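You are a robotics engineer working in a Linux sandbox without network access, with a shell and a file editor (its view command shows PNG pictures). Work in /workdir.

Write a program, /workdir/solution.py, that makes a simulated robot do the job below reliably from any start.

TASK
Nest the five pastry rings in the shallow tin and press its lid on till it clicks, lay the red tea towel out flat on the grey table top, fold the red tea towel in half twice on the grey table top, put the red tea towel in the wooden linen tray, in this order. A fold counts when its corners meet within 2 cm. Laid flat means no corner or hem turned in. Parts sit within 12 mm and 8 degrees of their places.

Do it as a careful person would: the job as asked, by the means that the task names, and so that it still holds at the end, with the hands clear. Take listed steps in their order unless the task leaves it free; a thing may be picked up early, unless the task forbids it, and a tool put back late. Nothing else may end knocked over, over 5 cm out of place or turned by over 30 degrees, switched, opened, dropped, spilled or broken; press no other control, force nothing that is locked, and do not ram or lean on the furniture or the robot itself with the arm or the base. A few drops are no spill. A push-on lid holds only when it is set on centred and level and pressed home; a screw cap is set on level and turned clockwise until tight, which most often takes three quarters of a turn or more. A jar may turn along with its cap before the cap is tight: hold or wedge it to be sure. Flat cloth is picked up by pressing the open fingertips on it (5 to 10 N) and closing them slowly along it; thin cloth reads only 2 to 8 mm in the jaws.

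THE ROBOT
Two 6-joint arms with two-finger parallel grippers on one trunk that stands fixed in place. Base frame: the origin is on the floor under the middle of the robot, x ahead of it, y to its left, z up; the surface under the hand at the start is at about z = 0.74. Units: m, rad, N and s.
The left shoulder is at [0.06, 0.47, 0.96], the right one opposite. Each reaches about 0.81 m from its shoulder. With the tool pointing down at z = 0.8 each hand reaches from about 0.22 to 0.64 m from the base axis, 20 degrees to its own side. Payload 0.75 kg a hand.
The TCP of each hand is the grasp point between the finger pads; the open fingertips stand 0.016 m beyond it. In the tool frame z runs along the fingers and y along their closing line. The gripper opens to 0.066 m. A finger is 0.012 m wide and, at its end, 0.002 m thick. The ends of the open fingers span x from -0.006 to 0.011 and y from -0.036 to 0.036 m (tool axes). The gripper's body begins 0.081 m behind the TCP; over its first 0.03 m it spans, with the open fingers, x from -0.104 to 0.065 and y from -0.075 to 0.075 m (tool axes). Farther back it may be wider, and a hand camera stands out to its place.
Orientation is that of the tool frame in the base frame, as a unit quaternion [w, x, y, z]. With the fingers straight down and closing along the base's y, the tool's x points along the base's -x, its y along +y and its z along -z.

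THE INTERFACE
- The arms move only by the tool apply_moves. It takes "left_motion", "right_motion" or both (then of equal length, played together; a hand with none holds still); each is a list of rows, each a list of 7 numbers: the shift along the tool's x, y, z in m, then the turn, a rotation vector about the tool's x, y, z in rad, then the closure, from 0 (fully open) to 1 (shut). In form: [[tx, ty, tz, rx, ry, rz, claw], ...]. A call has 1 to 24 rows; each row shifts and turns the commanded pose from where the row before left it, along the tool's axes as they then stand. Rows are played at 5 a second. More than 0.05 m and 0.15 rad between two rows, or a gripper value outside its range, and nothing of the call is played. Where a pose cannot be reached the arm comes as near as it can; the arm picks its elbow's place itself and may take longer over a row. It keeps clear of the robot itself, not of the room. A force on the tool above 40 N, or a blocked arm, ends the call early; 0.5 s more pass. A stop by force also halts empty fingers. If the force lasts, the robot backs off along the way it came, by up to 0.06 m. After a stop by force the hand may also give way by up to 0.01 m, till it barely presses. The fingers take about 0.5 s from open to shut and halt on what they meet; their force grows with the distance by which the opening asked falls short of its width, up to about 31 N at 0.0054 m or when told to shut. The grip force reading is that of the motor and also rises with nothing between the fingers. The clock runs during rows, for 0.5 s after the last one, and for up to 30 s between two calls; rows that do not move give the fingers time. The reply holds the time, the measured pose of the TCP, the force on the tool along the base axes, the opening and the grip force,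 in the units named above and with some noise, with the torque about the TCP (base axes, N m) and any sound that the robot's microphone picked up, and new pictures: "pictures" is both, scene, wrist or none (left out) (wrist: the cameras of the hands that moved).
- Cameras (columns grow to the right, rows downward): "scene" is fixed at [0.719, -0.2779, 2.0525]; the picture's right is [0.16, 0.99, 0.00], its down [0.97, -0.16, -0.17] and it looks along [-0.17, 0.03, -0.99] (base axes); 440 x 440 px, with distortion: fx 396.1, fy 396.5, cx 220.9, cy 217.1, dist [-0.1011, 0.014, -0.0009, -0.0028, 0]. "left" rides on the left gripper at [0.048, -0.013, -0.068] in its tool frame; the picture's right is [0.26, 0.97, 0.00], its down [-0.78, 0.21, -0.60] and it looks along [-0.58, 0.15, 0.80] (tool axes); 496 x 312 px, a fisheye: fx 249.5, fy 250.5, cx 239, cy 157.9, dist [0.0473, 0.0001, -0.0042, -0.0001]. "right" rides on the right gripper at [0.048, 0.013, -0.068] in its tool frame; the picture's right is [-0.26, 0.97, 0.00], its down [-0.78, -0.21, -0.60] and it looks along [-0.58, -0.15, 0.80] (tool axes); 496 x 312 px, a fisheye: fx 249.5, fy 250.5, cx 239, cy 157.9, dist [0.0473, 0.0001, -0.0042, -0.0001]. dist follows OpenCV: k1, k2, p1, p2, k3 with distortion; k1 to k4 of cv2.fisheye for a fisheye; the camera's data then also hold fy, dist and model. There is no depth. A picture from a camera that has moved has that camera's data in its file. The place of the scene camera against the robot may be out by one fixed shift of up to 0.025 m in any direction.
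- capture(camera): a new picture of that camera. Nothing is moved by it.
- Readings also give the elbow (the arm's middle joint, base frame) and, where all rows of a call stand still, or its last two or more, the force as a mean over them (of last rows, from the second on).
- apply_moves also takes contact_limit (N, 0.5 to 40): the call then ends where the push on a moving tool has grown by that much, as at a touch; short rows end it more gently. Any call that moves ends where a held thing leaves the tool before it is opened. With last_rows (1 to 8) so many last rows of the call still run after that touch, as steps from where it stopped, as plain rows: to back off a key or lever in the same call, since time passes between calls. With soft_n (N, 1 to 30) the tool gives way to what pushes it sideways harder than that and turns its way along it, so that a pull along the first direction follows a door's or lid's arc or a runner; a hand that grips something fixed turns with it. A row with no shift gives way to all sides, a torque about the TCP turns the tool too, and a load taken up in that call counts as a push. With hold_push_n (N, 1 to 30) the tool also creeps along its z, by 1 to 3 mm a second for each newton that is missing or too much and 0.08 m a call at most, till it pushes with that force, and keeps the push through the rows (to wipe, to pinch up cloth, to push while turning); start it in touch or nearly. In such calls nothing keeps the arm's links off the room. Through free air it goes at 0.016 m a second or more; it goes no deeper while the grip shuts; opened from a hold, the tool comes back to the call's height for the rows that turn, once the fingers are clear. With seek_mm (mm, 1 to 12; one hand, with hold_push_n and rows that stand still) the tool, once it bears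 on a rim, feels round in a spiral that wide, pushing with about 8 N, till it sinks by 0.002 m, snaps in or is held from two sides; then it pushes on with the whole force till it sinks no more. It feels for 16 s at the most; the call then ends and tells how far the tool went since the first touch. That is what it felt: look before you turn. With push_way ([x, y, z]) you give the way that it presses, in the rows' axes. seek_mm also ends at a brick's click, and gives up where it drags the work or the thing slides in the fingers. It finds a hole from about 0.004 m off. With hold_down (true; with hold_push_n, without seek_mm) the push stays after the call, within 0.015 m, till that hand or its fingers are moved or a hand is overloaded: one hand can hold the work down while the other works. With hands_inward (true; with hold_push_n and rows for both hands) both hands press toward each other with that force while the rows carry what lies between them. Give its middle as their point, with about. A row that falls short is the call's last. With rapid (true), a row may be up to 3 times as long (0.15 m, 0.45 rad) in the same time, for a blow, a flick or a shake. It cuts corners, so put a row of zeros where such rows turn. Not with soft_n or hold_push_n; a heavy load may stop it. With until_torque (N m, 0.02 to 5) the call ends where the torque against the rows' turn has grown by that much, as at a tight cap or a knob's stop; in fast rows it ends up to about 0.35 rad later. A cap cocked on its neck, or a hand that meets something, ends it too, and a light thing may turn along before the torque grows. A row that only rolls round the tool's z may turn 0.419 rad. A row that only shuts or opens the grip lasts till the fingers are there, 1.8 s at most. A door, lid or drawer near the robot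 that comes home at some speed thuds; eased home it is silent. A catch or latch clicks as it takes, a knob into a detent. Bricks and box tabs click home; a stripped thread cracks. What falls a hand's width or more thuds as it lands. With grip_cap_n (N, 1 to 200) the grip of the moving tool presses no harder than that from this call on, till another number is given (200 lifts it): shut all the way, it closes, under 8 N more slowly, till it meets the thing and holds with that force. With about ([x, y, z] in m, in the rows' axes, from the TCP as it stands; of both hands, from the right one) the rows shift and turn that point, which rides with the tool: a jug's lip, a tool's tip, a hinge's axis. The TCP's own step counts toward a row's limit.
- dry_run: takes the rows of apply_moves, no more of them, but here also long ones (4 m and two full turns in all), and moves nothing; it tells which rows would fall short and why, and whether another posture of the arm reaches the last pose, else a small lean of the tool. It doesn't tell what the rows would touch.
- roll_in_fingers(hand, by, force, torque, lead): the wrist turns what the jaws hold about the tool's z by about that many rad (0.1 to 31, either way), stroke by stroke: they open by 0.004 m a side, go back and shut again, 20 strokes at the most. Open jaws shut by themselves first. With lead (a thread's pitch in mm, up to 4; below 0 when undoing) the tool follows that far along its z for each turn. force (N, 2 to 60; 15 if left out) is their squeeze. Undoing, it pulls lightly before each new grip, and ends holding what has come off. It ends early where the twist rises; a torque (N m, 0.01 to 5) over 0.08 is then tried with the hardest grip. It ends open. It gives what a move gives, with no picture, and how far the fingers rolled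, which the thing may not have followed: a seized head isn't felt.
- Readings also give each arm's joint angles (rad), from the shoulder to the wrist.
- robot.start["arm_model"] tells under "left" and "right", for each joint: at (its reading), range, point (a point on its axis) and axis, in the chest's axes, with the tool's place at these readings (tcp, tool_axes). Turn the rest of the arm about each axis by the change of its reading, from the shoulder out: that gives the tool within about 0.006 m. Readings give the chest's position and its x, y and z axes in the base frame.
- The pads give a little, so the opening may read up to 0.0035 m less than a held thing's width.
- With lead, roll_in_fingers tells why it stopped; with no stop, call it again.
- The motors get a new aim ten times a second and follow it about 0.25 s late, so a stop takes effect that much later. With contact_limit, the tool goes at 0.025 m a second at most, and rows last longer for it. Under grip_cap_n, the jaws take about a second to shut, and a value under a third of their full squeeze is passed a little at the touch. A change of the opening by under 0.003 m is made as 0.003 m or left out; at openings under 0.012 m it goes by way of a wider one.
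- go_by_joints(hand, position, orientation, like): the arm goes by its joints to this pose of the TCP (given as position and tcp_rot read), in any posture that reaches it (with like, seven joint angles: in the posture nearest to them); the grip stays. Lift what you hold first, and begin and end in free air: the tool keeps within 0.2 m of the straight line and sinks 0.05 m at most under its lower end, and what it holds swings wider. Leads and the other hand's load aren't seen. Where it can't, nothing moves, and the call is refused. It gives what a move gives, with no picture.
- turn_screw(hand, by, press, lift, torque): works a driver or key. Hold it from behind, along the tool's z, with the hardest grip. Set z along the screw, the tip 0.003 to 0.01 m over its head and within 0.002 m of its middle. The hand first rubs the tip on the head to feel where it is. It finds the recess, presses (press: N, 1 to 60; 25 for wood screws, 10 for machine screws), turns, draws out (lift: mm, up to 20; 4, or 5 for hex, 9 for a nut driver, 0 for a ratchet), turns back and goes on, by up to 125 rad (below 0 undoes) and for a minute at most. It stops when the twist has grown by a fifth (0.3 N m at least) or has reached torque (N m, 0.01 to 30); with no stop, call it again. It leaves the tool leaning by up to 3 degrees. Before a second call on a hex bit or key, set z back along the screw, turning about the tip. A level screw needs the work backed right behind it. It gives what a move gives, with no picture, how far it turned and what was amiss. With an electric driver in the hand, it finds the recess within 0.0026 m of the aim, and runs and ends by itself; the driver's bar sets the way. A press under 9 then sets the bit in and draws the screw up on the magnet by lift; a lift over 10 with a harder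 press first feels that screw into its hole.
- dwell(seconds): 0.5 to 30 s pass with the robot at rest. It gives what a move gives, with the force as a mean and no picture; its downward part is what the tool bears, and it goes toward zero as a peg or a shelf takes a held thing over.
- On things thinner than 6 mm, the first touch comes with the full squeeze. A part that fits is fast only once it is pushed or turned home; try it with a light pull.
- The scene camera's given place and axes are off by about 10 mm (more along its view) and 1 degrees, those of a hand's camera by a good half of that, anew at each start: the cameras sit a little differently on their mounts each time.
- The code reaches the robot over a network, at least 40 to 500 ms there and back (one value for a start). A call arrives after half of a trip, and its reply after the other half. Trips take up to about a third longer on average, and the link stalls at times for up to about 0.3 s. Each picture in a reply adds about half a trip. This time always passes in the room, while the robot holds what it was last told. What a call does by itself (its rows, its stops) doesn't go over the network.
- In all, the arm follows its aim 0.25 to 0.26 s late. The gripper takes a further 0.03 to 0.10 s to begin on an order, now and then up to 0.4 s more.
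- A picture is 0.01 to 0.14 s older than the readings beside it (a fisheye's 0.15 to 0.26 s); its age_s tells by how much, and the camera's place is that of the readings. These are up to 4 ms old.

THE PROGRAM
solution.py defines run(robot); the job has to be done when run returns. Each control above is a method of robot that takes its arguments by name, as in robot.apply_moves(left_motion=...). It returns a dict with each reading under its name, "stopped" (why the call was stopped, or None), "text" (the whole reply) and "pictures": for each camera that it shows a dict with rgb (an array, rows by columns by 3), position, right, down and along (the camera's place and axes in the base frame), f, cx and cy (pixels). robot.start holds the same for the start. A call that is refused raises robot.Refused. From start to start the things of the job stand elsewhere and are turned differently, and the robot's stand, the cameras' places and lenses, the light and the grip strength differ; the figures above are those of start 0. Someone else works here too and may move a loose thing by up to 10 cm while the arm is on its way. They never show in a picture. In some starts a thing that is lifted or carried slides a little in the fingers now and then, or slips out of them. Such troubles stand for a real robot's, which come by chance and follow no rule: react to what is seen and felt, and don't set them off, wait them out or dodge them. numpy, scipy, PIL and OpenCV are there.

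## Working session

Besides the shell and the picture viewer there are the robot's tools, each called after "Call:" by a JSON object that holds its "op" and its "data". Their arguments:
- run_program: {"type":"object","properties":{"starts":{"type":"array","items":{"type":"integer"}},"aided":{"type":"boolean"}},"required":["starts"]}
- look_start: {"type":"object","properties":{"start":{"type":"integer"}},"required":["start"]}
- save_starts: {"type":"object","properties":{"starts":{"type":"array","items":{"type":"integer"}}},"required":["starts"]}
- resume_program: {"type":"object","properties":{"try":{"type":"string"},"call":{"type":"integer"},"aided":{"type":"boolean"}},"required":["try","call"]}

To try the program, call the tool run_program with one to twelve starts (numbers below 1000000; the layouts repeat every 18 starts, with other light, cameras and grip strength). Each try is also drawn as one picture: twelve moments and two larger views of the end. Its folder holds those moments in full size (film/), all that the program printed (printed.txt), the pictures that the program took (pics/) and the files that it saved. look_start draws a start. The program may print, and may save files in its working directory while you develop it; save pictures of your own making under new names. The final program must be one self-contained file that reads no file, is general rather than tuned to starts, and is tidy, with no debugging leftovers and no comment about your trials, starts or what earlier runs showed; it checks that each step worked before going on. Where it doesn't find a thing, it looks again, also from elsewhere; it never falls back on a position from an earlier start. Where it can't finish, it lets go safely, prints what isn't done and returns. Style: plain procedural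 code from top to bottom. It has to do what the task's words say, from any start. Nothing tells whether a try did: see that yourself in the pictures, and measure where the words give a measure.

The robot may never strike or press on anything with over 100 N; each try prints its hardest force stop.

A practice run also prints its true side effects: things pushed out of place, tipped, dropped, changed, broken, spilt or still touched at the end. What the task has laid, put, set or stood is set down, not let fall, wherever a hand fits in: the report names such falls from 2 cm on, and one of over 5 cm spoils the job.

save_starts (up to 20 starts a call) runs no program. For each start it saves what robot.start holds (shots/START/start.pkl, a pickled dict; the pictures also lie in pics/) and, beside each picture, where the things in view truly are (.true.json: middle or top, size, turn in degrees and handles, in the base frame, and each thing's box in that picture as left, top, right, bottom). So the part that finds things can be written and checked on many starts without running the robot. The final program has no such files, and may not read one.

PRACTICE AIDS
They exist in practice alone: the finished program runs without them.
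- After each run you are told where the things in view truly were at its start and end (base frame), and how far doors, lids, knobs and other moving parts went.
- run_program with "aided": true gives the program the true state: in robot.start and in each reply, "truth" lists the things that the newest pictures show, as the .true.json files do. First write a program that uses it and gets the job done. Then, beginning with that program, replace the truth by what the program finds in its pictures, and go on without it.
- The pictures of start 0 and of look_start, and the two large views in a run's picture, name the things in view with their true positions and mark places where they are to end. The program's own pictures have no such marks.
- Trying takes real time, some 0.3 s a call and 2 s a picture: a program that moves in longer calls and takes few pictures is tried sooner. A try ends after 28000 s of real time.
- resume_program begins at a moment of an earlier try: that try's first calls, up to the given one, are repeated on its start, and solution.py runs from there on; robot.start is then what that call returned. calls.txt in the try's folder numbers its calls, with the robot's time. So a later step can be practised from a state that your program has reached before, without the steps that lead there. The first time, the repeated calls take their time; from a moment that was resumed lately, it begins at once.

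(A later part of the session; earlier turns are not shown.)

```bash
cd /workdir; cat > tab.py <<'E'
import json
for s in range(18):
    T={}
    for c in ['scene','left','right']:
        d=json.load(open(f'shots/{s}/pics/000_{c}.true.json'))
        for t in d['things']: T.setdefault(t['name'],t)
    tb=T['grey table top']['top']
    o=f"{s:2d} tab{tb[0]:.2f},{tb[1]:.2f} "
    for n,k in [('purple pastry ring','P'),('blue pastry ring','B'),('green pastry ring','G'),('yellow pastry ring','Y'),('red pastry ring','R'),('shallow tin','T'),('deep tin lid','L')]:
        t=T.get(n)
        o+=f"{k}({t['centre'][0]*1000:.0f},{t['centre'][1]*1000:.0f},{t['centre'][2]*1000-740:.0f}"+(f",t{t['tilt']})" if t['tilt'] else ")")+" " if t else k+'? '
    t=T.get('wooden linen tray')
    o+=f" tray {t['centre'][:2]} {t['yaw']}" if t else ' tray?'
    print(o)
    extra=[n for n in T if n not in ('purple pastry ring','blue pastry ring','green pastry ring','yellow pastry ring','red pastry ring','shallow tin','deep tin lid','wooden linen tray','grey table top','red tea towel','pastry board','wooden coaster','linen tray','blue washing tub')]
    if extra: print(extra)
for s in range(18):
    d=json.load(open(f'shots/{s}/pics/000_scene.true.json'))
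    for t in d['things']:
        if 'towel' in t['name']: print(s,t['corners'])
E
python3 tab.py
```

```text
 0 tab0.55,-0.17 P(430,159,27) B(223,54,27) G(226,109,27) Y(298,187,27) R(439,94,27) T(339,64,19) L(594,84,32,t8)  tray [0.399, -0.49] -100.0
 1 tab0.60,-0.12 P(481,174,27) B(491,275,27) G(259,188,27) Y(355,245,27) R(512,90,22,t15) T(378,142,19) L(641,168,33,t11)  tray?
 2 tab0.55,-0.17 P(431,161,27) B(413,212,27) G(266,226,27) Y(345,186,27) R(366,52,27) T(259,143,19) L(546,66,33,t11)  tray [0.385, -0.451] -92.0
 3 tab0.55,-0.17 P(382,162,27) B(212,119,27) G(258,227,27) Y(219,47,27) R(341,226,27) T(328,92,19) L(550,166,33,t10)  tray [0.4, -0.418] -78.0
 4 tab0.60,-0.12 P(309,199,27) B(534,192,16,t90) G(241,251,27) Y(401,253,27) R(449,93,27) T(366,131,19) L(620,172,35)  tray?
 5 tab0.60,-0.07 P(456,371,12,t90) B(243,141,21,t27) G(257,271,27) Y(371,332,27) R(486,227,27) T(338,166,19) L(625,229,31,t8)  tray [0.438, -0.357] -74.0
 6 tab0.60,-0.12 P(514,174,12,t90) B(430,274,27) G(248,197,27) Y(365,294,22,t20) R(472,95,27) T(354,111,19) L(616,169,35)  tray [0.451, -0.472] -106.0
 7 tab0.60,-0.12 P(465,269,27) B(290,167,27) G(250,262,27) Y(323,269,27) R(487,156,27) T(401,94,19) L(595,187,35)  tray [0.422, -0.475] -81.0
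 8 tab0.60,-0.07 P(493,307,27) B(277,152,27) G(437,336,22,t24) Y(270,272,27) R(499,171,27) T(366,179,19) L(632,175,33,t11)  tray [0.421, -0.426] -108.0
 9 tab0.60,-0.12 P(408,191,27) B(280,94,27) G(308,259,27) Y(332,179,27) R(502,132,27) T(371,85,17,t18) L(632,151,32,t10)  tray [0.411, -0.522] -81.0
10 tab0.60,-0.12 P(306,219,27) B(301,168,27) G(281,278,27) Y(389,269,27) R(476,136,27) T(297,83,17,t17) L(636,139,33,t11)  tray [0.455, -0.428] -114.0
11 tab0.60,-0.12 P(261,174,27) B(249,92,27) G(375,183,27) Y(377,275,22,t20) R(484,217,27) T(332,100,19) L(629,218,31,t8)  tray?
12 tab0.60,-0.12 P(295,259,27) B(294,105,27) G(239,279,23,t28) Y(378,242,27) R(262,198,27) T(381,109,19) L(567,167,35)  tray?
13 tab0.60,-0.12 P(451,268,27) B(286,187,27) G(247,89,22,t24) Y(368,223,27) R(498,116,27) T(378,142,19) L(548,223,31,t8)  tray [0.452, -0.434] -78.0
14 tab0.60,-0.12 P(454,172,27) B(269,157,27) G(257,238,27) Y(352,262,27) R(489,81,24,t20) T(374,134,19) L(638,173,34,t13)  tray [0.414, -0.355] -96.0
15 tab0.60,-0.12 P(363,207,27) B(270,276,27) G(260,215,27) Y(406,296,23,t21) R(496,221,27) T(456,101,19) L(637,160,32,t8)  tray?
16 tab0.60,-0.12 P(502,229,27) B(247,171,27) G(288,285,22,t24) Y(371,253,27) R(430,143,27) T(333,114,19) L(596,162,34,t12)  tray [0.458, -0.398] -73.0
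17 tab0.60,-0.12 P(408,264,27) B(311,223,27) G(323,294,23,t29) Y(264,131,27) R(470,163,27) T(351,115,19) L(577,113,32,t9)  tray [0.403, -0.376] -85.0
0 [[0.265, -0.097, 0.77], [0.3, -0.291, 0.741], [0.528, -0.259, 0.755], [0.511, -0.104, 0.741]]
1 [[0.315, -0.047, 0.77], [0.35, -0.241, 0.741], [0.578, -0.209, 0.755], [0.561, -0.054, 0.741]]
2 [[0.265, -0.097, 0.77], [0.3, -0.291, 0.741], [0.528, -0.259, 0.755], [0.511, -0.104, 0.741]]
3 [[0.265, -0.097, 0.77], [0.3, -0.291, 0.741], [0.526, -0.248, 0.761], [0.511, -0.104, 0.741]]
4 [[0.315, -0.047, 0.77], [0.35, -0.241, 0.741], [0.578, -0.209, 0.755], [0.561, -0.054, 0.741]]
5 [[0.315, 0.003, 0.77], [0.35, -0.191, 0.741], [0.578, -0.159, 0.755], [0.561, -0.004, 0.741]]
6 [[0.315, -0.047, 0.77], [0.35, -0.241, 0.741], [0.578, -0.209, 0.755], [0.561, -0.054, 0.741]]
7 [[0.315, -0.047, 0.77], [0.35, -0.241, 0.741], [0.578, -0.209, 0.755], [0.561, -0.054, 0.741]]
8 [[0.315, 0.003, 0.77], [0.35, -0.191, 0.741], [0.578, -0.159, 0.755], [0.561, -0.004, 0.741]]
9 [[0.315, -0.047, 0.77], [0.35, -0.241, 0.741], [0.578, -0.209, 0.755], [0.561, -0.054, 0.741]]
10 [[0.315, -0.048, 0.77], [0.35, -0.241, 0.741], [0.578, -0.209, 0.755], [0.561, -0.054, 0.741]]
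11 [[0.315, -0.047, 0.77], [0.35, -0.241, 0.741], [0.578, -0.209, 0.755], [0.561, -0.054, 0.741]]
12 [[0.315, -0.047, 0.77], [0.35, -0.241, 0.741], [0.578, -0.209, 0.755], [0.561, -0.054, 0.741]]
13 [[0.315, -0.047, 0.77], [0.35, -0.241, 0.741], [0.578, -0.209, 0.755], [0.561, -0.054, 0.741]]
14 [[0.315, -0.048, 0.77], [0.343, -0.215, 0.76], [0.578, -0.209, 0.755], [0.561, -0.054, 0.741]]
15 [[0.315, -0.047, 0.77], [0.35, -0.241, 0.741], [0.578, -0.209, 0.755], [0.561, -0.054, 0.741]]
16 [[0.315, -0.047, 0.77], [0.35, -0.241, 0.741], [0.578, -0.209, 0.755], [0.561, -0.054, 0.741]]
17 [[0.315, -0.047, 0.77], [0.35, -0.241, 0.741], [0.578, -0.209, 0.755], [0.561, -0.054, 0.741]]
```

Call:
{"op": "save_starts", "data": {"starts": [18,19,20,21,22,23,24,25,26,27,28,29,30,31,32,33,34,35]}}

```text
shots/18: start.pkl, pics/000_scene.true.json, pics/000_right.true.json, pics/000_left.true.json
shots/19: start.pkl, pics/000_scene.true.json, pics/000_right.true.json, pics/000_left.true.json
shots/20: start.pkl, pics/000_scene.true.json, pics/000_right.true.json, pics/000_left.true.json
shots/21: start.pkl, pics/000_scene.true.json, pics/000_right.true.json, pics/000_left.true.json
shots/22: start.pkl, pics/000_scene.true.json, pics/000_right.true.json, pics/000_left.true.json
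shots/23: start.pkl, pics/000_scene.true.json, pics/000_right.true.json, pics/000_left.true.json
shots/24: start.pkl, pics/000_scene.true.json, pics/000_right.true.json, pics/000_left.true.json
shots/25: start.pkl, pics/000_scene.true.json, pics/000_right.true.json, pics/000_left.true.json
shots/26: start.pkl, pics/000_scene.true.json, pics/000_right.true.json, pics/000_left.true.json
shots/27: start.pkl, pics/000_scene.true.json, pics/000_right.true.json, pics/000_left.true.json
shots/28: start.pkl, pics/000_scene.true.json, pics/000_right.true.json, pics/000_left.true.json
shots/29: start.pkl, pics/000_scene.true.json, pics/000_right.true.json, pics/000_left.true.json
shots/30: start.pkl, pics/000_scene.true.json, pics/000_right.true.json, pics/000_left.true.json
shots/31: start.pkl, pics/000_scene.true.json, pics/000_right.true.json, pics/000_left.true.json
shots/32: start.pkl, pics/000_scene.true.json, pics/000_right.true.json, pics/000_left.true.json
shots/33: start.pkl, pics/000_scene.true.json, pics/000_right.true.json, pics/000_left.true.json
shots/34: start.pkl, pics/000_scene.true.json, pics/000_right.true.json, pics/000_left.true.json
shots/35: start.pkl, pics/000_scene.true.json, pics/000_right.true.json, pics/000_left.true.json
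```

```bash
cd /workdir; sed -i 's/range(18)/range(18,36)/; /^for s in range(18,36):$/{x;s/^/x/;/xx/{x;Q};x}' tab.py; python3 tab.py | cut -c1-150 | head -19; python3 - <<'E'
import pickle, numpy as np
for s in range(36):
    d=pickle.load(open(f'shots/{s}/start.pkl','rb'))
    p=d['pictures']['scene']
    print(s,p['position'].round(2),p['along'].round(2),p['f'],p['rgb'].shape[:2], d['pictures']['left']['f'],d['pictures']['left']['rgb'].shape[:2],np.round(d['left_position'],2),np.round(d['right_position'],2))
E
```

```text
18 tab0.55,-0.17 P(430,159,27) B(223,54,27) G(226,109,27) Y(298,187,27) R(439,94,27) T(339,64,19) L(594,84,32,t8)  tray [0.399, -0.49] -100.0
19 tab0.60,-0.12 P(481,174,27) B(491,275,27) G(259,188,27) Y(355,245,27) R(512,90,22,t15) T(378,142,19) L(641,168,33,t11)  tray [0.438, -0.451] -74.0
20 tab0.55,-0.17 P(431,161,27) B(413,212,27) G(266,226,27) Y(345,186,27) R(366,52,27) T(259,143,19) L(546,66,33,t11)  tray [0.385, -0.451] -92.0
21 tab0.55,-0.17 P(382,162,27) B(212,119,27) G(258,227,27) Y(219,47,27) R(341,226,27) T(328,92,19) L(550,166,33,t10)  tray [0.4, -0.418] -78.0
['icing leaflet']
22 tab0.60,-0.12 P(309,199,27) B(534,192,16,t90) G(241,251,27) Y(401,253,27) R(449,93,27) T(366,131,19) L(620,172,35)  tray [0.463, -0.459] -82.0
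23 tab0.60,-0.07 P(456,371,12,t90) B(243,141,21,t27) G(257,271,27) Y(371,332,27) R(486,227,27) T(338,166,19) L(625,229,31,t8)  tray [0.438, -0.357] -7
24 tab0.60,-0.12 P(514,174,12,t90) B(430,274,27) G(248,197,27) Y(365,294,22,t20) R(472,95,27) T(354,111,19) L(616,169,35)  tray?
25 tab0.60,-0.12 P(465,269,27) B(290,167,27) G(250,262,27) Y(323,269,27) R(487,156,27) T(401,94,19) L(595,187,35)  tray [0.422, -0.475] -81.0
26 tab0.60,-0.07 P(493,307,27) B(278,152,27) G(437,336,22,t24) Y(270,272,27) R(499,171,27) T(366,179,19) L(632,175,33,t11)  tray [0.421, -0.427] -108.
27 tab0.60,-0.12 P(408,191,27) B(280,94,27) G(308,259,27) Y(332,179,27) R(502,132,27) T(371,85,17,t18) L(632,151,32,t10)  tray [0.411, -0.522] -81.0
28 tab0.60,-0.12 P(306,219,27) B(301,168,27) G(281,278,27) Y(389,269,27) R(476,136,27) T(297,83,17,t17) L(636,139,33,t11)  tray [0.455, -0.428] -114.0
29 tab0.60,-0.12 P(261,174,27) B(249,92,27) G(375,183,27) Y(377,275,22,t20) R(484,217,27) T(332,100,19) L(629,218,31,t8)  tray [0.441, -0.479] -88.0
30 tab0.60,-0.12 P(295,259,27) B(294,106,27) G(238,280,23,t28) Y(378,242,27) R(262,198,27) T(381,109,19) L(567,167,35)  tray [0.425, -0.471] -84.0
31 tab0.60,-0.12 P(451,268,27) B(286,187,27) G(247,89,22,t24) Y(368,223,27) R(498,116,27) T(378,142,19) L(548,223,31,t8)  tray [0.452, -0.434] -78.0
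32 tab0.60,-0.12 P(454,172,27) B(269,157,27) G(257,238,27) Y(352,262,27) R(490,81,24,t20) T(374,133,19) L(638,173,34,t13)  tray [0.414, -0.355] -97.0
33 tab0.60,-0.12 P(363,207,27) B(270,276,27) G(260,215,27) Y(406,297,23,t21) R(496,221,27) T(456,101,19) L(637,161,32,t8)  tray [0.446, -0.436] -113.0
34 tab0.60,-0.12 P(502,229,27) B(247,171,27) G(288,285,22,t24) Y(371,253,27) R(430,143,27) T(333,114,19) L(596,162,34,t12)  tray [0.458, -0.398] -73.0
35 tab0.60,-0.12 P(408,264,27) B(311,223,27) G(323,294,23,t29) Y(264,131,27) R(470,163,27) T(351,115,19) L(577,113,32,t9)  tray [0.403, -0.376] -85.0
0 [ 0.72 -0.28  2.05] [-0.17  0.03 -0.99] 396.1 (440, 440) 249.5 (312, 496) [0.28 0.06 1.08] [ 0.36 -0.22  1.05]
1 [ 0.7  -1.59  1.14] [-0.21  0.96 -0.21] 535.5 (440, 440) 249.5 (312, 496) [0.34 0.71 1.07] [ 0.27 -0.1   1.06]
2 [0.41 0.95 1.26] [-0.14 -0.92 -0.38] 518.0 (440, 440) 249.5 (312, 496) [0.28 0.06 1.08] [ 0.4  -0.26  1.02]
3 [ 0.71 -1.31  1.11] [-0.3   0.92 -0.25] 535.5 (440, 440) 249.5 (312, 496) [0.34 0.09 1.03] [ 0.35 -0.23  1.  ]
4 [0.51 1.36 1.18] [-0.09 -0.96 -0.26] 535.5 (440, 440) 249.5 (312, 496) [0.32 0.15 1.04] [ 0.26 -0.12  1.08]
5 [0.28 0.99 1.29] [ 0.09 -0.86 -0.5 ] 460.1 (440, 440) 249.5 (312, 496) [0.32 0.14 1.04] [ 0.33 -0.11  1.01]
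6 [ 0.68 -1.61  1.15] [-0.2   0.95 -0.24] 535.5 (440, 440) 249.5 (312, 496) [0.34 0.11 0.99] [ 0.39 -0.15  0.96]
7 [0.75 1.01 1.09] [-0.41 -0.88 -0.24] 495.2 (440, 440) 249.5 (312, 496) [0.39 0.16 0.96] [ 0.36 -0.22  1.02]
8 [0.76 1.05 1.2 ] [-0.38 -0.86 -0.35] 480.6 (440, 440) 249.5 (312, 496) [0.33 0.13 1.05] [ 0.39 -0.14  0.96]
9 [ 0.7  -1.24  1.2 ] [-0.3   0.87 -0.38] 522.3 (440, 440) 249.5 (312, 496) [0.35 0.07 0.98] [ 0.37 -0.19  0.99]
10 [ 0.86 -1.22  1.16] [-0.39  0.87 -0.31] 535.5 (440, 440) 249.5 (312, 496) [0.32 0.14 1.01] [ 0.31 -0.16  1.04]
11 [0.31 1.   1.12] [ 0.07 -0.94 -0.33] 492.4 (440, 440) 249.5 (312, 496) [0.33 0.13 1.03] [ 0.32 -0.14  1.03]
12 [0.84 0.98 1.14] [-0.48 -0.83 -0.27] 475.3 (440, 440) 249.5 (312, 496) [0.33 0.12 1.02] [ 0.32 -0.16  1.06]
13 [0.67 1.01 1.12] [-0.35 -0.9  -0.28] 514.0 (440, 440) 249.5 (312, 496) [0.33 0.13 1.05] [ 0.38 -0.17  0.99]
14 [0.49 0.95 1.35] [-0.13 -0.84 -0.52] 491.4 (440, 440) 249.5 (312, 496) [0.32 0.16 1.03] [ 0.32 -0.16  1.06]
15 [ 0.84 -1.19  1.26] [-0.37  0.83 -0.41] 535.5 (440, 440) 249.5 (312, 496) [0.32 0.15 1.01] [ 0.26 -0.12  1.08]
16 [0.87 1.31 1.29] [-0.35 -0.88 -0.31] 535.5 (440, 440) 249.5 (312, 496) [0.33 0.12 1.04] [ 0.41 -0.26  1.  ]
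17 [0.78 1.02 1.1 ] [-0.43 -0.87 -0.24] 497.1 (440, 440) 249.5 (312, 496) [0.27 0.1  1.08] [ 0.39 -0.24  1.04]
18 [0.69 0.95 1.16] [-0.38 -0.88 -0.3 ] 473.9 (440, 440) 249.5 (312, 496) [0.28 0.07 1.07] [ 0.37 -0.28  1.05]
19 [0.57 1.27 1.48] [-0.14 -0.86 -0.5 ] 535.5 (440, 440) 249.5 (312, 496) [0.32 0.15 1.04] [ 0.37 -0.18  1.  ]
20 [0.62 0.94 1.3 ] [-0.32 -0.85 -0.43] 528.9 (440, 440) 249.5 (312, 496) [0.28 0.09 1.08] [ 0.3  -0.18  1.09]
21 [ 0.58 -1.59  1.48] [-0.16  0.89 -0.43] 535.5 (440, 440) 249.5 (312, 496) [0.28 0.09 1.05] [ 0.45 -0.3   1.  ]
22 [0.15 0.95 1.11] [ 0.23 -0.91 -0.36] 535.5 (440, 440) 249.5 (312, 496) [0.34 0.11 1.02] [ 0.35 -0.22  1.04]
23 [ 0.71 -1.18  1.24] [-0.28  0.88 -0.38] 535.5 (440, 440) 249.5 (312, 496) [0.36 0.22 1.06] [ 0.33 -0.14  1.05]
24 [0.1  0.92 1.21] [ 0.27 -0.86 -0.43] 469.4 (440, 440) 249.5 (312, 496) [0.32 0.15 1.06] [ 0.26 -0.13  1.09]
25 [0.08 0.89 1.28] [ 0.29 -0.8  -0.53] 483.5 (440, 440) 249.5 (312, 496) [0.28 0.07 1.05] [ 0.37 -0.2   1.01]
26 [0.22 1.03 1.24] [ 0.15 -0.88 -0.45] 515.7 (440, 440) 249.5 (312, 496) [0.34 0.11 1.01] [ 0.32 -0.15  1.  ]
27 [0.86 1.17 1.14] [-0.34 -0.91 -0.24] 375.7 (440, 440) 249.5 (312, 496) [0.35 0.68 0.98] [ 0.38 -0.24  0.99]
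28 [0.53 1.02 1.21] [-0.16 -0.91 -0.37] 526.3 (440, 440) 249.5 (312, 496) [0.28 0.08 1.08] [ 0.32 -0.15  1.07]
29 [ 0.64 -1.23  1.23] [-0.24  0.89 -0.38] 535.5 (440, 440) 249.5 (312, 496) [0.35 0.69 1.07] [ 0.4  -0.25  1.05]
30 [0.34 1.   1.06] [ 0.   -0.96 -0.27] 535.5 (440, 440) 249.5 (312, 496) [0.33 0.12 1.04] [ 0.35 -0.22  0.98]
31 [0.18 0.94 1.19] [ 0.17 -0.88 -0.43] 509.1 (440, 440) 249.5 (312, 496) [0.38 0.18 1.  ] [ 0.38 -0.16  0.98]
32 [0.68 0.97 1.29] [-0.32 -0.85 -0.43] 500.3 (440, 440) 249.5 (312, 496) [0.28 0.08 1.07] [ 0.33 -0.13  1.  ]
33 [ 0.73 -1.53  1.33] [-0.23  0.91 -0.35] 535.5 (440, 440) 249.5 (312, 496) [0.34 0.7  1.05] [ 0.36 -0.21  1.02]
34 [ 0.58 -1.28  1.06] [-0.16  0.96 -0.21] 535.5 (440, 440) 249.5 (312, 496) [0.28 0.09 1.05] [ 0.37 -0.19  1.01]
35 [ 0.83 -1.17  1.36] [-0.38  0.81 -0.45] 535.5 (440, 440) 249.5 (312, 496) [0.4  0.12 0.96] [ 0.32 -0.15  1.04]
```

Call:
{"op": "look_start", "data": {"start": 4}}

```text
clock: 0.0
left_position: [0.3216, 0.1468, 1.0392]
left_tcp_rot: [-0.007, 0.002, 1.0, 0.008]
left_contact_force: [0.8, 0.4, -0.6]
left_ft_torque: [0.01, 0.02, -0.02]
left_finger_gap: 0.066
left_grip_force: 0.0
left_joint angles: [0.89, 0.208, 0.0, 1.372, 0.002, 1.583, 0.885]
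left_elbow: [0.136, 0.3769, 1.241]
right_position: [0.2635, -0.1195, 1.075]
right_tcp_rot: [-0.004, -0.002, 1.0, -0.009]
right_contact_force: [0.1, 0.0, -0.2]
right_ft_torque: [0.0, 0.02, 0.0]
right_finger_gap: 0.066
right_grip_force: 0.0
right_joint angles: [1.045, 0.175, 0.0, 1.299, 0.0, 1.689, 1.042]
right_elbow: [0.115, -0.3739, 1.245]
chest position: [-0.0, 0.0, 0.9599]
chest axes: [[1.0, 0.0, 0.0], [0.0, 1.0, 0.0], [0.0, 0.0, 1.0]]
pictures: runs/003_start4/pics/000_scene.png, runs/003_start4/pics/000_right.png, runs/003_start4/pics/000_left.png
```

```bash
cd /workdir; cat > up.py <<'E'
import sys, cv2, numpy as np
# usage: up.py out scale cols files...
out=sys.argv[1]; sc=float(sys.argv[2]); cols=int(sys.argv[3]); ims=[]
for f in sys.argv[4:]:
    crop=None
    if ':' in f:
        f,c=f.split(':'); crop=[int(v) for v in c.split(',')]
    im=cv2.imread(f)
    if crop: im=im[crop[1]:crop[3],crop[0]:crop[2]]
    im=cv2.resize(im,None,fx=sc,fy=sc,interpolation=cv2.INTER_CUBIC if sc>1 else cv2.INTER_AREA)
    cv2.putText(im,f.split('/')[-1][:-4],(3,14),0,0.5,(0,255,255),1)
    ims.append(im)
H=max(i.shape[0] for i in ims); W=max(i.shape[1] for i in ims)
rows=(len(ims)+cols-1)//cols
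M=np.zeros((rows*H,cols*W,3),np.uint8)
for k,i in enumerate(ims):
    M[(k//cols)*H:(k//cols)*H+i.shape[0],(k%cols)*W:(k%cols)*W+i.shape[1]]=i
cv2.imwrite(out,M)
E
python3 up.py v/a.png 2 2 shots/4/pics/000_left.png shots/4/pics/000_right.png shots/7/pics/000_left.png shots/8/pics/000_right.png
```

```text
(no output)
```

View /workdir/v/a.png

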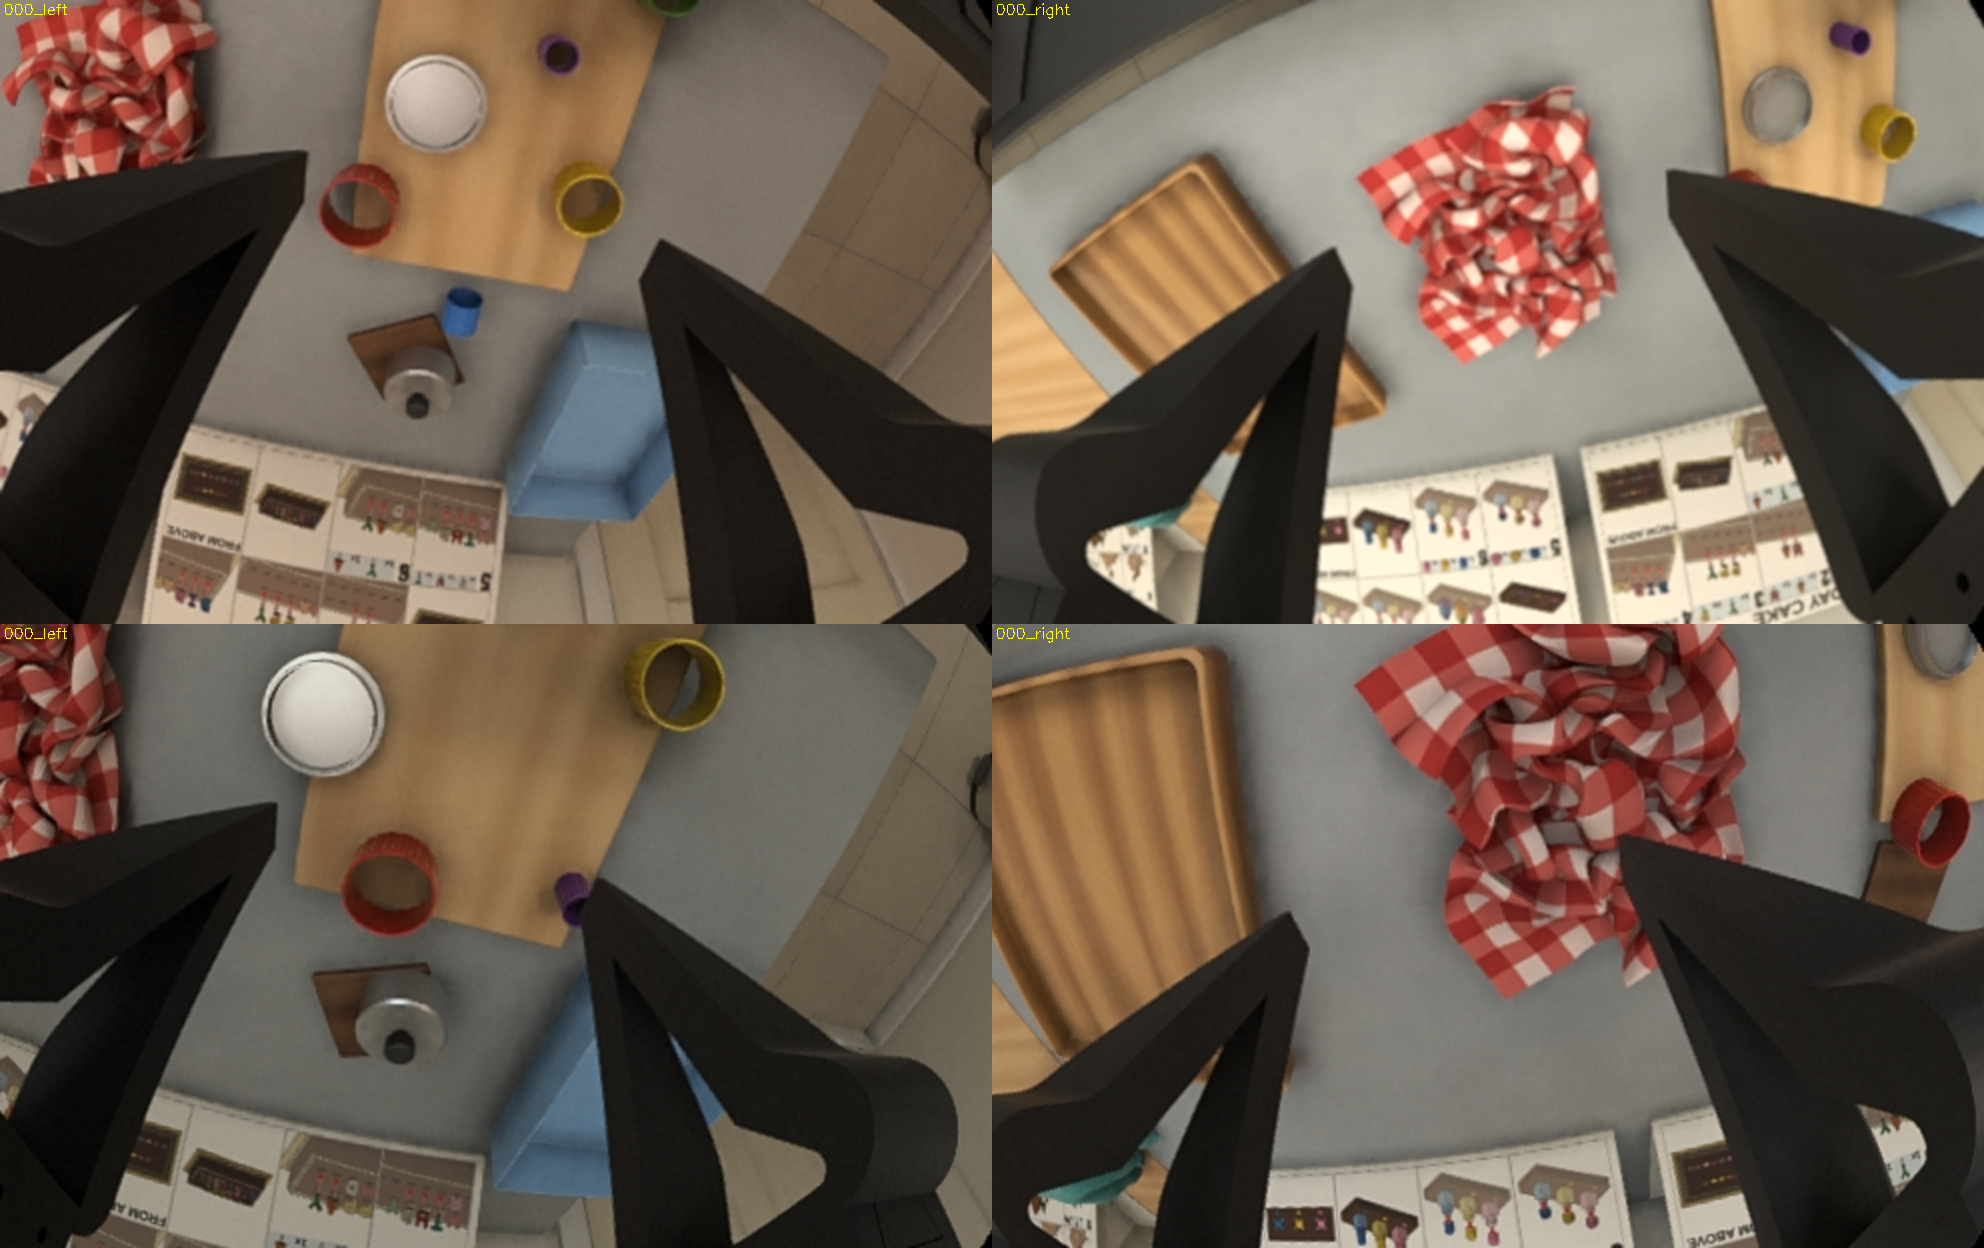

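```bash
cd /workdir; mkdir -p exp; cat > exp/base0.py <<'E'
import time, pickle
import numpy as np
import cv2
from scipy.spatial.transform import Rotation as Rot

DOWN = np.diag([-1.0, 1.0, -1.0])
S = {}
LOG = []

def rot(v):
    return Rot.from_rotvec(np.asarray(v, float)).as_matrix()
def rotvec(R):
    return Rot.from_matrix(R).as_rotvec()
def pose(h):
    r = S['r']
    w, x, y, z = r[h + '_tcp_rot']
    return np.array(r[h + '_position'], float), Rot.from_quat([x, y, z, w]).as_matrix()
def note(r, tag=''):
    S['r'] = {**S.get('r', {}), **r}
    LOG.append((tag, {k: v for k, v in r.items()}, {h: (S['cmd'][h][0].copy(), S['cmd'][h][1].copy()) for h in S.get('cmd', {})}))
    return r
def init(robot):
    S['robot'] = robot
    note(robot.start, 'start')
    S['cmd'] = {h: pose(h) for h in ('left', 'right')}
    S['claw'] = {h: 1 - S['r'][h + '_finger_gap'] / 0.066 for h in ('left', 'right')}
def rows_to(h, p, R, claw=None, step=0.03, turn=0.12, n=None, hold=0):
    p0, R0 = S['cmd'][h]
    p = np.asarray(p, float)
    rv = rotvec(R0.T @ R)
    n = n or max(1, int(np.ceil(max(np.linalg.norm(p - p0) / step, np.linalg.norm(rv) / turn))))
    if claw is not None:
        S['claw'][h] = claw
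    c = float(np.clip(S['claw'][h], 0, 1))
    rows = []
    for i in range(n):
        Ri = R0 @ rot(rv * i / n)
        rows.append([*(Ri.T @ (p - p0) / n), *(rv / n), c])
    S['cmd'][h] = (p, R)
    return [[float(v) for v in r] for r in rows] + [[0, 0, 0, 0, 0, 0, c]] * hold
def go(h, p, R, claw=None, tag='', pictures=None, step=0.03, turn=0.12, hold=0, **kw):
    rows = rows_to(h, p, R, claw, step, turn, hold=hold)
    while rows:
        k = dict(kw)
        if pictures and len(rows) <= 24:
            k['pictures'] = pictures
        t = time.time()
        r = note(S['robot'].apply_moves(**{h + '_motion': rows[:24]}, **k), tag)
        rows = rows[24:]
        pm, Rm = pose(h)
        print(tag, h, 'clk', r['clock'], 'real %.1f' % (time.time() - t), 'cmd', np.round(p, 3), 'err', np.round((pm - p) * 1000, 1), np.round(np.degrees(rotvec(Rm @ R.T)), 1), 'F', r[h + '_contact_force'], 'gap', r[h + '_finger_gap'], r[h + '_grip_force'], r['stopped'] or '')
        if r['stopped']:
            break
    return r
def save():
    pickle.dump(LOG, open('log.pkl', 'wb'))
def ori(yaw=0, tilt=0):
    return rot([0, 0, np.radians(yaw)]) @ rot([0, -np.radians(tilt), 0]) @ DOWN
E
cat > exp/e1.py <<'E'
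def run(robot):
    import os
    print(os.getcwd(), [a for a in dir(robot) if not a.startswith('_')])
    init(robot)
    h='left'
    p,R=pose(h)
    for i in range(2):
        r=go(h,p,R,tag='zero')
    print(r['text'])
    go(h,[0.33,0.12,0.98],ori(0,-20),tag='a',pictures='both')
    go(h,[0.33,0.12,0.98],ori(0,-20),tag='a0')
    go(h,[0.33,0.12,0.88],ori(0,-20),tag='b',pictures='wrist')
    go(h,[0.339,0.064,0.83],ori(0,0),tag='c',pictures='wrist')
    go(h,[0.339,0.064,0.80],ori(0,0),tag='c2',pictures='wrist')
    for d in [0.002,0.004,0.006,0.008,0.006,0.004,0.002,0.0]:
        go(h,[0.339+d,0.064,0.80],ori(0,0),tag='s')
    go(h,[0.339,0.064,0.83],ori(0,0),tag='c')
    go(h,[0.43,0.10,0.82],ori(0,0),tag='d',pictures='wrist')
    go(h,[0.50,0.10,0.86],ori(0,0),tag='e',pictures='wrist')
    r=go(h,[0.55,0.10,0.83],ori(-37,20),tag='f',pictures='both')
    print(r['text'])
    print(robot.dry_run(left_motion=rows_to(h,[0.7,0.0,0.8],ori(0,0),n=4))['text'])
    h='right'
    go(h,[0.36,-0.17,0.98],ori(0,-20),tag='g',pictures='wrist')
    go(h,[0.40,-0.17,0.9],ori(0,-20),tag='g',pictures='wrist')
    t=time.time(); r=robot.capture(camera='left'); print(time.time()-t, r.keys(), r['text'])
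    save()
E
cat exp/base0.py exp/e1.py > solution.py
```

```text
(no output)
```

Call:
{"op": "run_program", "data": {"starts": [0], "aided": true}}

```text
start 0: the program ran to its end; ended at 24 s after 23 calls; force stops 0; side effects: none; picture: runs/004_start0/film.png
truly, at the start (base frame, m): shallow tin middle [0.339, 0.064, 0.759], turned 12.0 degrees; purple pastry ring middle [0.43, 0.159, 0.767], turned 83.0 degrees; blue pastry ring middle [0.223, 0.054, 0.767], turned -85.0 degrees; green pastry ring middle [0.226, 0.109, 0.767], turned 100.0 degrees; yellow pastry ring middle [0.298, 0.187, 0.767], turned 65.0 degrees; red pastry ring middle [0.439, 0.094, 0.767], turned 114.0 degrees; deep tin lid middle [0.594, 0.084, 0.772], turned 84.0 degrees; red tea towel middle [0.387, -0.171, 0.757], its own corners [[0.265, -0.097, 0.77], [0.3, -0.291, 0.741], [0.528, -0.259, 0.755], [0.511, -0.104, 0.741]], 25% lying open; grey table top top [0.548, -0.173, 0.74], turned -90.0 degrees; linen tray top [0.399, -0.49, 0.746], turned -100.0 degrees; pastry board middle [0.311, 0.111, 0.746], turned -85.0 degrees; wooden linen tray middle [0.399, -0.49, 0.757], turned -100.0 degrees; wooden coaster middle [0.548, 0.128, 0.744], turned -83.0 degrees
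truly, at the end (base frame, m): shallow tin middle [0.339, 0.064, 0.759], turned 12.0 degrees; purple pastry ring middle [0.43, 0.159, 0.767], turned 83.0 degrees; blue pastry ring middle [0.223, 0.054, 0.767], turned -85.0 degrees; green pastry ring middle [0.226, 0.109, 0.767], turned 100.0 degrees; yellow pastry ring middle [0.298, 0.187, 0.767], turned 65.0 degrees; red pastry ring middle [0.439, 0.094, 0.767], turned 114.0 degrees; deep tin lid middle [0.594, 0.084, 0.772], turned 84.0 degrees; red tea towel middle [0.387, -0.171, 0.757], its own corners [[0.265, -0.097, 0.77], [0.3, -0.291, 0.741], [0.528, -0.259, 0.755], [0.511, -0.104, 0.741]], 25% lying open; grey table top top [0.548, -0.173, 0.74], turned -90.0 degrees; linen tray top [0.399, -0.49, 0.746], turned -100.0 degrees; wooden coaster middle [0.548, 0.128, 0.744], turned -83.0 degrees; blue washing tub middle [0.536, 0.331, 0.772], turned -89.0 degrees; pastry board middle [0.311, 0.111, 0.746], turned -85.0 degrees; candle leaflet middle [0.837, 0.057, 0.873], turned -90.0 degrees; wooden linen tray middle [0.399, -0.49, 0.757], turned -100.0 degrees
ft clk 10.8 real 0.9 cmd [0.345 0.064 0.8  ] err [-4.  -1.6  2.9] [-0.1  0.3  0. ] F [-6.5, 7.9, 2.0] gap 0.066 0.1 
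s left clk 11.8 real 1.1 cmd [0.347 0.064 0.8  ] err [-3.7 -1.7  2.4] [-0.1  0.3  0.1] F [-5.6, 8.4, 1.3] gap 0.066 0.1 
s left clk 12.6 real 0.7 cmd [0.345 0.064 0.8  ] err [-1.6 -1.6  2.5] [0.  0.3 0.1] F [-2.7, 2.9, 1.9] gap 0.066 0.0 
s left clk 13.5 real 0.6 cmd [0.343 0.064 0.8  ] err [ 0.8 -2.2  2.3] [-0.2  0.2  0.1] F [2.3, -4.4, 0.0] gap 0.066 0.1 
s left clk 14.3 real 0.8 cmd [0.341 0.064 0.8  ] err [ 2.3 -1.3  1.2] [-0.2  0.2  0.1] F [3.0, -4.4, 0.6] gap 0.066 0.1 
s left clk 15.2 real 1.0 cmd [0.339 0.064 0.8  ] err [ 3.6  0.  -0.7] [0.  0.3 0.2] F [4.3, -5.4, -0.5] gap 0.066 0.1 
c left clk 16.1 real 1.1 cmd [0.339 0.064 0.83 ] err [  0.1   4.5 -10.4] [1.  1.1 0.2] F [-0.3, 1.0, -3.2] gap 0.066 0.0 
d left clk 17.5 real 3.0 cmd [0.43 0.1  0.82] err [-2.8  0.   2.1] [-0.1  0.3  0.3] F [-8.5, 7.4, 1.0] gap 0.066 0.1 
e left clk 18.9 real 2.2 cmd [0.5  0.1  0.86] err [-3.3 -0.7  0.8] [-0.1  0.6  0.3] F [-12.8, 8.5, 0.7] gap 0.066 0.1 
f left clk 21.0 real 4.0 cmd [0.55 0.1  0.83] err [ -4.2  -2.1 -12.8] [0.4 1.4 0.7] F [12.5, -10.2, -3.7] gap 0.066 0.2 
clock: 21.0
left_position: [0.5458, 0.0979, 0.8172]
left_tcp_rot: [0.153, 0.307, 0.938, -0.055]
left_contact_force: [12.5, -10.2, -3.7]
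left_ft_torque: [-0.01, 0.08, 0.13]
left_finger_gap: 0.066
left_grip_force: 0.2
left_joint angles: [0.653, 0.86, 0.0, 1.063, 0.005, 0.894, 0.014]
left_elbow: [0.2721, 0.3078, 1.11]
right_position: [0.3565, -0.2181, 1.0461]
right_tcp_rot: [-0.007, -0.002, 1.0, -0.007]
right_contact_force: [-0.3, 0.3, 0.0]
right_ft_torque: [0.01, 0.04, 0.02]
right_finger_gap: 0.066
right_grip_force: 0.0
right_joint angles: [0.705, 0.113, 0.0, 1.477, -0.002, 1.571, 0.7]
right_elbow: [0.131, -0.41, 1.2511]
left joints allow a turn about the tool's z of: [2.967, -2.967]
chest position: [-0.0, -0.0002, 0.96]
chest axes: [[1.0, 0.0, 0.0], [0.0, 1.0, 0.0], [0.0, 0.0, 1.0]]
left hand would fall short: row 1, 2, 3, 4 (row 1: joint 2 at its end (1 is at the shoulder); short by 0.005 m and 0.017 rad; no clear posture reaches the last pose from here)
g right clk 22.6 real 2.7 cmd [ 0.36 -0.17  0.98] err [-2.3 -0.2  1.3] [-0.2 -0.4  0.2] F [-9.5, -6.4, -2.5] gap 0.066 0.1 
g right clk 23.9 real 1.8 cmd [ 0.4  -0.17  0.9 ] err [-3.4  1.5  1.9] [-0.4  0.1 -0.1] F [-9.3, -5.2, -0.8] gap 0.066 0.1 
0.8498384952545166 dict_keys(['stopped', 'text', 'taken', 'truth', 'pictures']) taken
```

```bash
cd /workdir; ls runs/004_start0 runs/004_start0/pics; head -14 runs/004_start0/printed.txt | cut -c1-250;  grep -E "^(a|a0|b|c|c2|s) left" runs/004_start0/printed.txt; cat runs/004_start0/calls.txt | head -5; python3 up.py v/a.png 1.3 3 $(ls runs/004_start0/pics/*left.png runs/004_start0/pics/*right.png | tail -n +2| head -12)
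```

```text
runs/004_start0:
calls.txt
film
film.png
log.pkl
pics
printed.txt
solution.py

runs/004_start0/pics:
000_left.json
000_left.png
000_right.json
000_right.png
000_scene.json
000_scene.png
003_left.json
003_left.png
003_scene.json
003_scene.png
005_left.json
005_left.png
006_left.json
006_left.png
007_left.json
007_left.png
019_left.json
019_left.png
020_left.json
020_left.png
021_left.json
021_left.png
021_scene.json
021_scene.png
023_right.json
023_right.png
024_right.json
024_right.png
025_left.json
025_left.png
/workdir/runs/004_start0 ['Refused', 'start']
zero left clk 0.8 real 1.2 cmd [0.284 0.056 1.084] err [0.3 0.1 0. ] [-0.  -0.1 -0. ] F [-0.2, -0.7, 0.1] gap 0.066 0.0 
zero left clk 1.7 real 0.8 cmd [0.284 0.056 1.084] err [0.3 0.1 0. ] [-0.  -0.1 -0. ] F [0.1, 0.9, 0.3] gap 0.066 0.2 
clock: 1.7
left_position: [0.2847, 0.056, 1.0836]
left_tcp_rot: [-0.005, 0.003, 1.0, 0.01]
left_contact_force: [0.1, 0.9, 0.3]
left_mean force: [0.52, -0.47, -0.15]
left_ft_torque: [-0.05, 0.01, -0.03]
left_finger_gap: 0.066
left_grip_force: 0.2
left_joint angles: [1.073, 0.461, 0.0, 0.836, 0.0, 1.869, 1.068]
left_elbow: [0.1491, 0.3059, 1.2022]
right_position: [0.3563, -0.2183, 1.0458]
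a left clk 3.3 real 2.5 cmd [0.33 0.12 0.98] err [ 1.3 -1.2  5.5] [-0.6 -0.5  0.5] F [0.3, -1.1, 3.0] gap 0.066 0.0 
a0 left clk 4.3 real 0.8 cmd [0.33 0.12 0.98] err [ 0.7 -1.1  4.4] [-0.6 -0.4  0.5] F [1.2, -1.5, 2.7] gap 0.066 0.0 
b left clk 5.8 real 2.2 cmd [0.33 0.12 0.88] err [ 2.  -2.1  6.4] [-0.5 -0.5  0.3] F [1.3, -1.9, 3.0] gap 0.066 0.1 
c left clk 7.1 real 2.2 cmd [0.339 0.064 0.83 ] err [-0.4  0.1  4.1] [-0.2  0.5  0. ] F [-5.0, 5.7, 1.1] gap 0.066 0.1 
c2 left clk 8.1 real 1.7 cmd [0.339 0.064 0.8  ] err [ 2.3 -2.9  7.2] [-0.6 -0.1 -0.1] F [1.7, -1.4, 2.5] gap 0.066 0.2 
s left clk 9.0 real 0.9 cmd [0.341 0.064 0.8  ] err [-0.1 -2.4  4.3] [-0.3  0.1 -0.1] F [-3.4, 3.7, 1.5] gap 0.066 0.1 
s left clk 9.9 real 1.1 cmd [0.343 0.064 0.8  ] err [-2.6 -1.8  3.4] [-0.2  0.2 -0.1] F [-5.2, 7.3, 2.2] gap 0.066 0.0 
s left clk 10.8 real 0.9 cmd [0.345 0.064 0.8  ] err [-4.  -1.6  2.9] [-0.1  0.3  0. ] F [-6.5, 7.9, 2.0] gap 0.066 0.1 
s left clk 11.8 real 1.1 cmd [0.347 0.064 0.8  ] err [-3.7 -1.7  2.4] [-0.1  0.3  0.1] F [-5.6, 8.4, 1.3] gap 0.066 0.1 
s left clk 12.6 real 0.7 cmd [0.345 0.064 0.8  ] err [-1.6 -1.6  2.5] [0.  0.3 0.1] F [-2.7, 2.9, 1.9] gap 0.066 0.0 
s left clk 13.5 real 0.6 cmd [0.343 0.064 0.8  ] err [ 0.8 -2.2  2.3] [-0.2  0.2  0.1] F [2.3, -4.4, 0.0] gap 0.066 0.1 
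s left clk 14.3 real 0.8 cmd [0.341 0.064 0.8  ] err [ 2.3 -1.3  1.2] [-0.2  0.2  0.1] F [3.0, -4.4, 0.6] gap 0.066 0.1 
s left clk 15.2 real 1.0 cmd [0.339 0.064 0.8  ] err [ 3.6  0.  -0.7] [0.  0.3 0.2] F [4.3, -5.4, -0.5] gap 0.066 0.1 
c left clk 16.1 real 1.1 cmd [0.339 0.064 0.83 ] err [  0.1   4.5 -10.4] [1.  1.1 0.2] F [-0.3, 1.0, -3.2] gap 0.066 0.0 
1 0.8 s apply_moves
2 1.7 s apply_moves
3 3.3 s apply_moves
4 4.3 s apply_moves
5 5.8 s apply_moves
```

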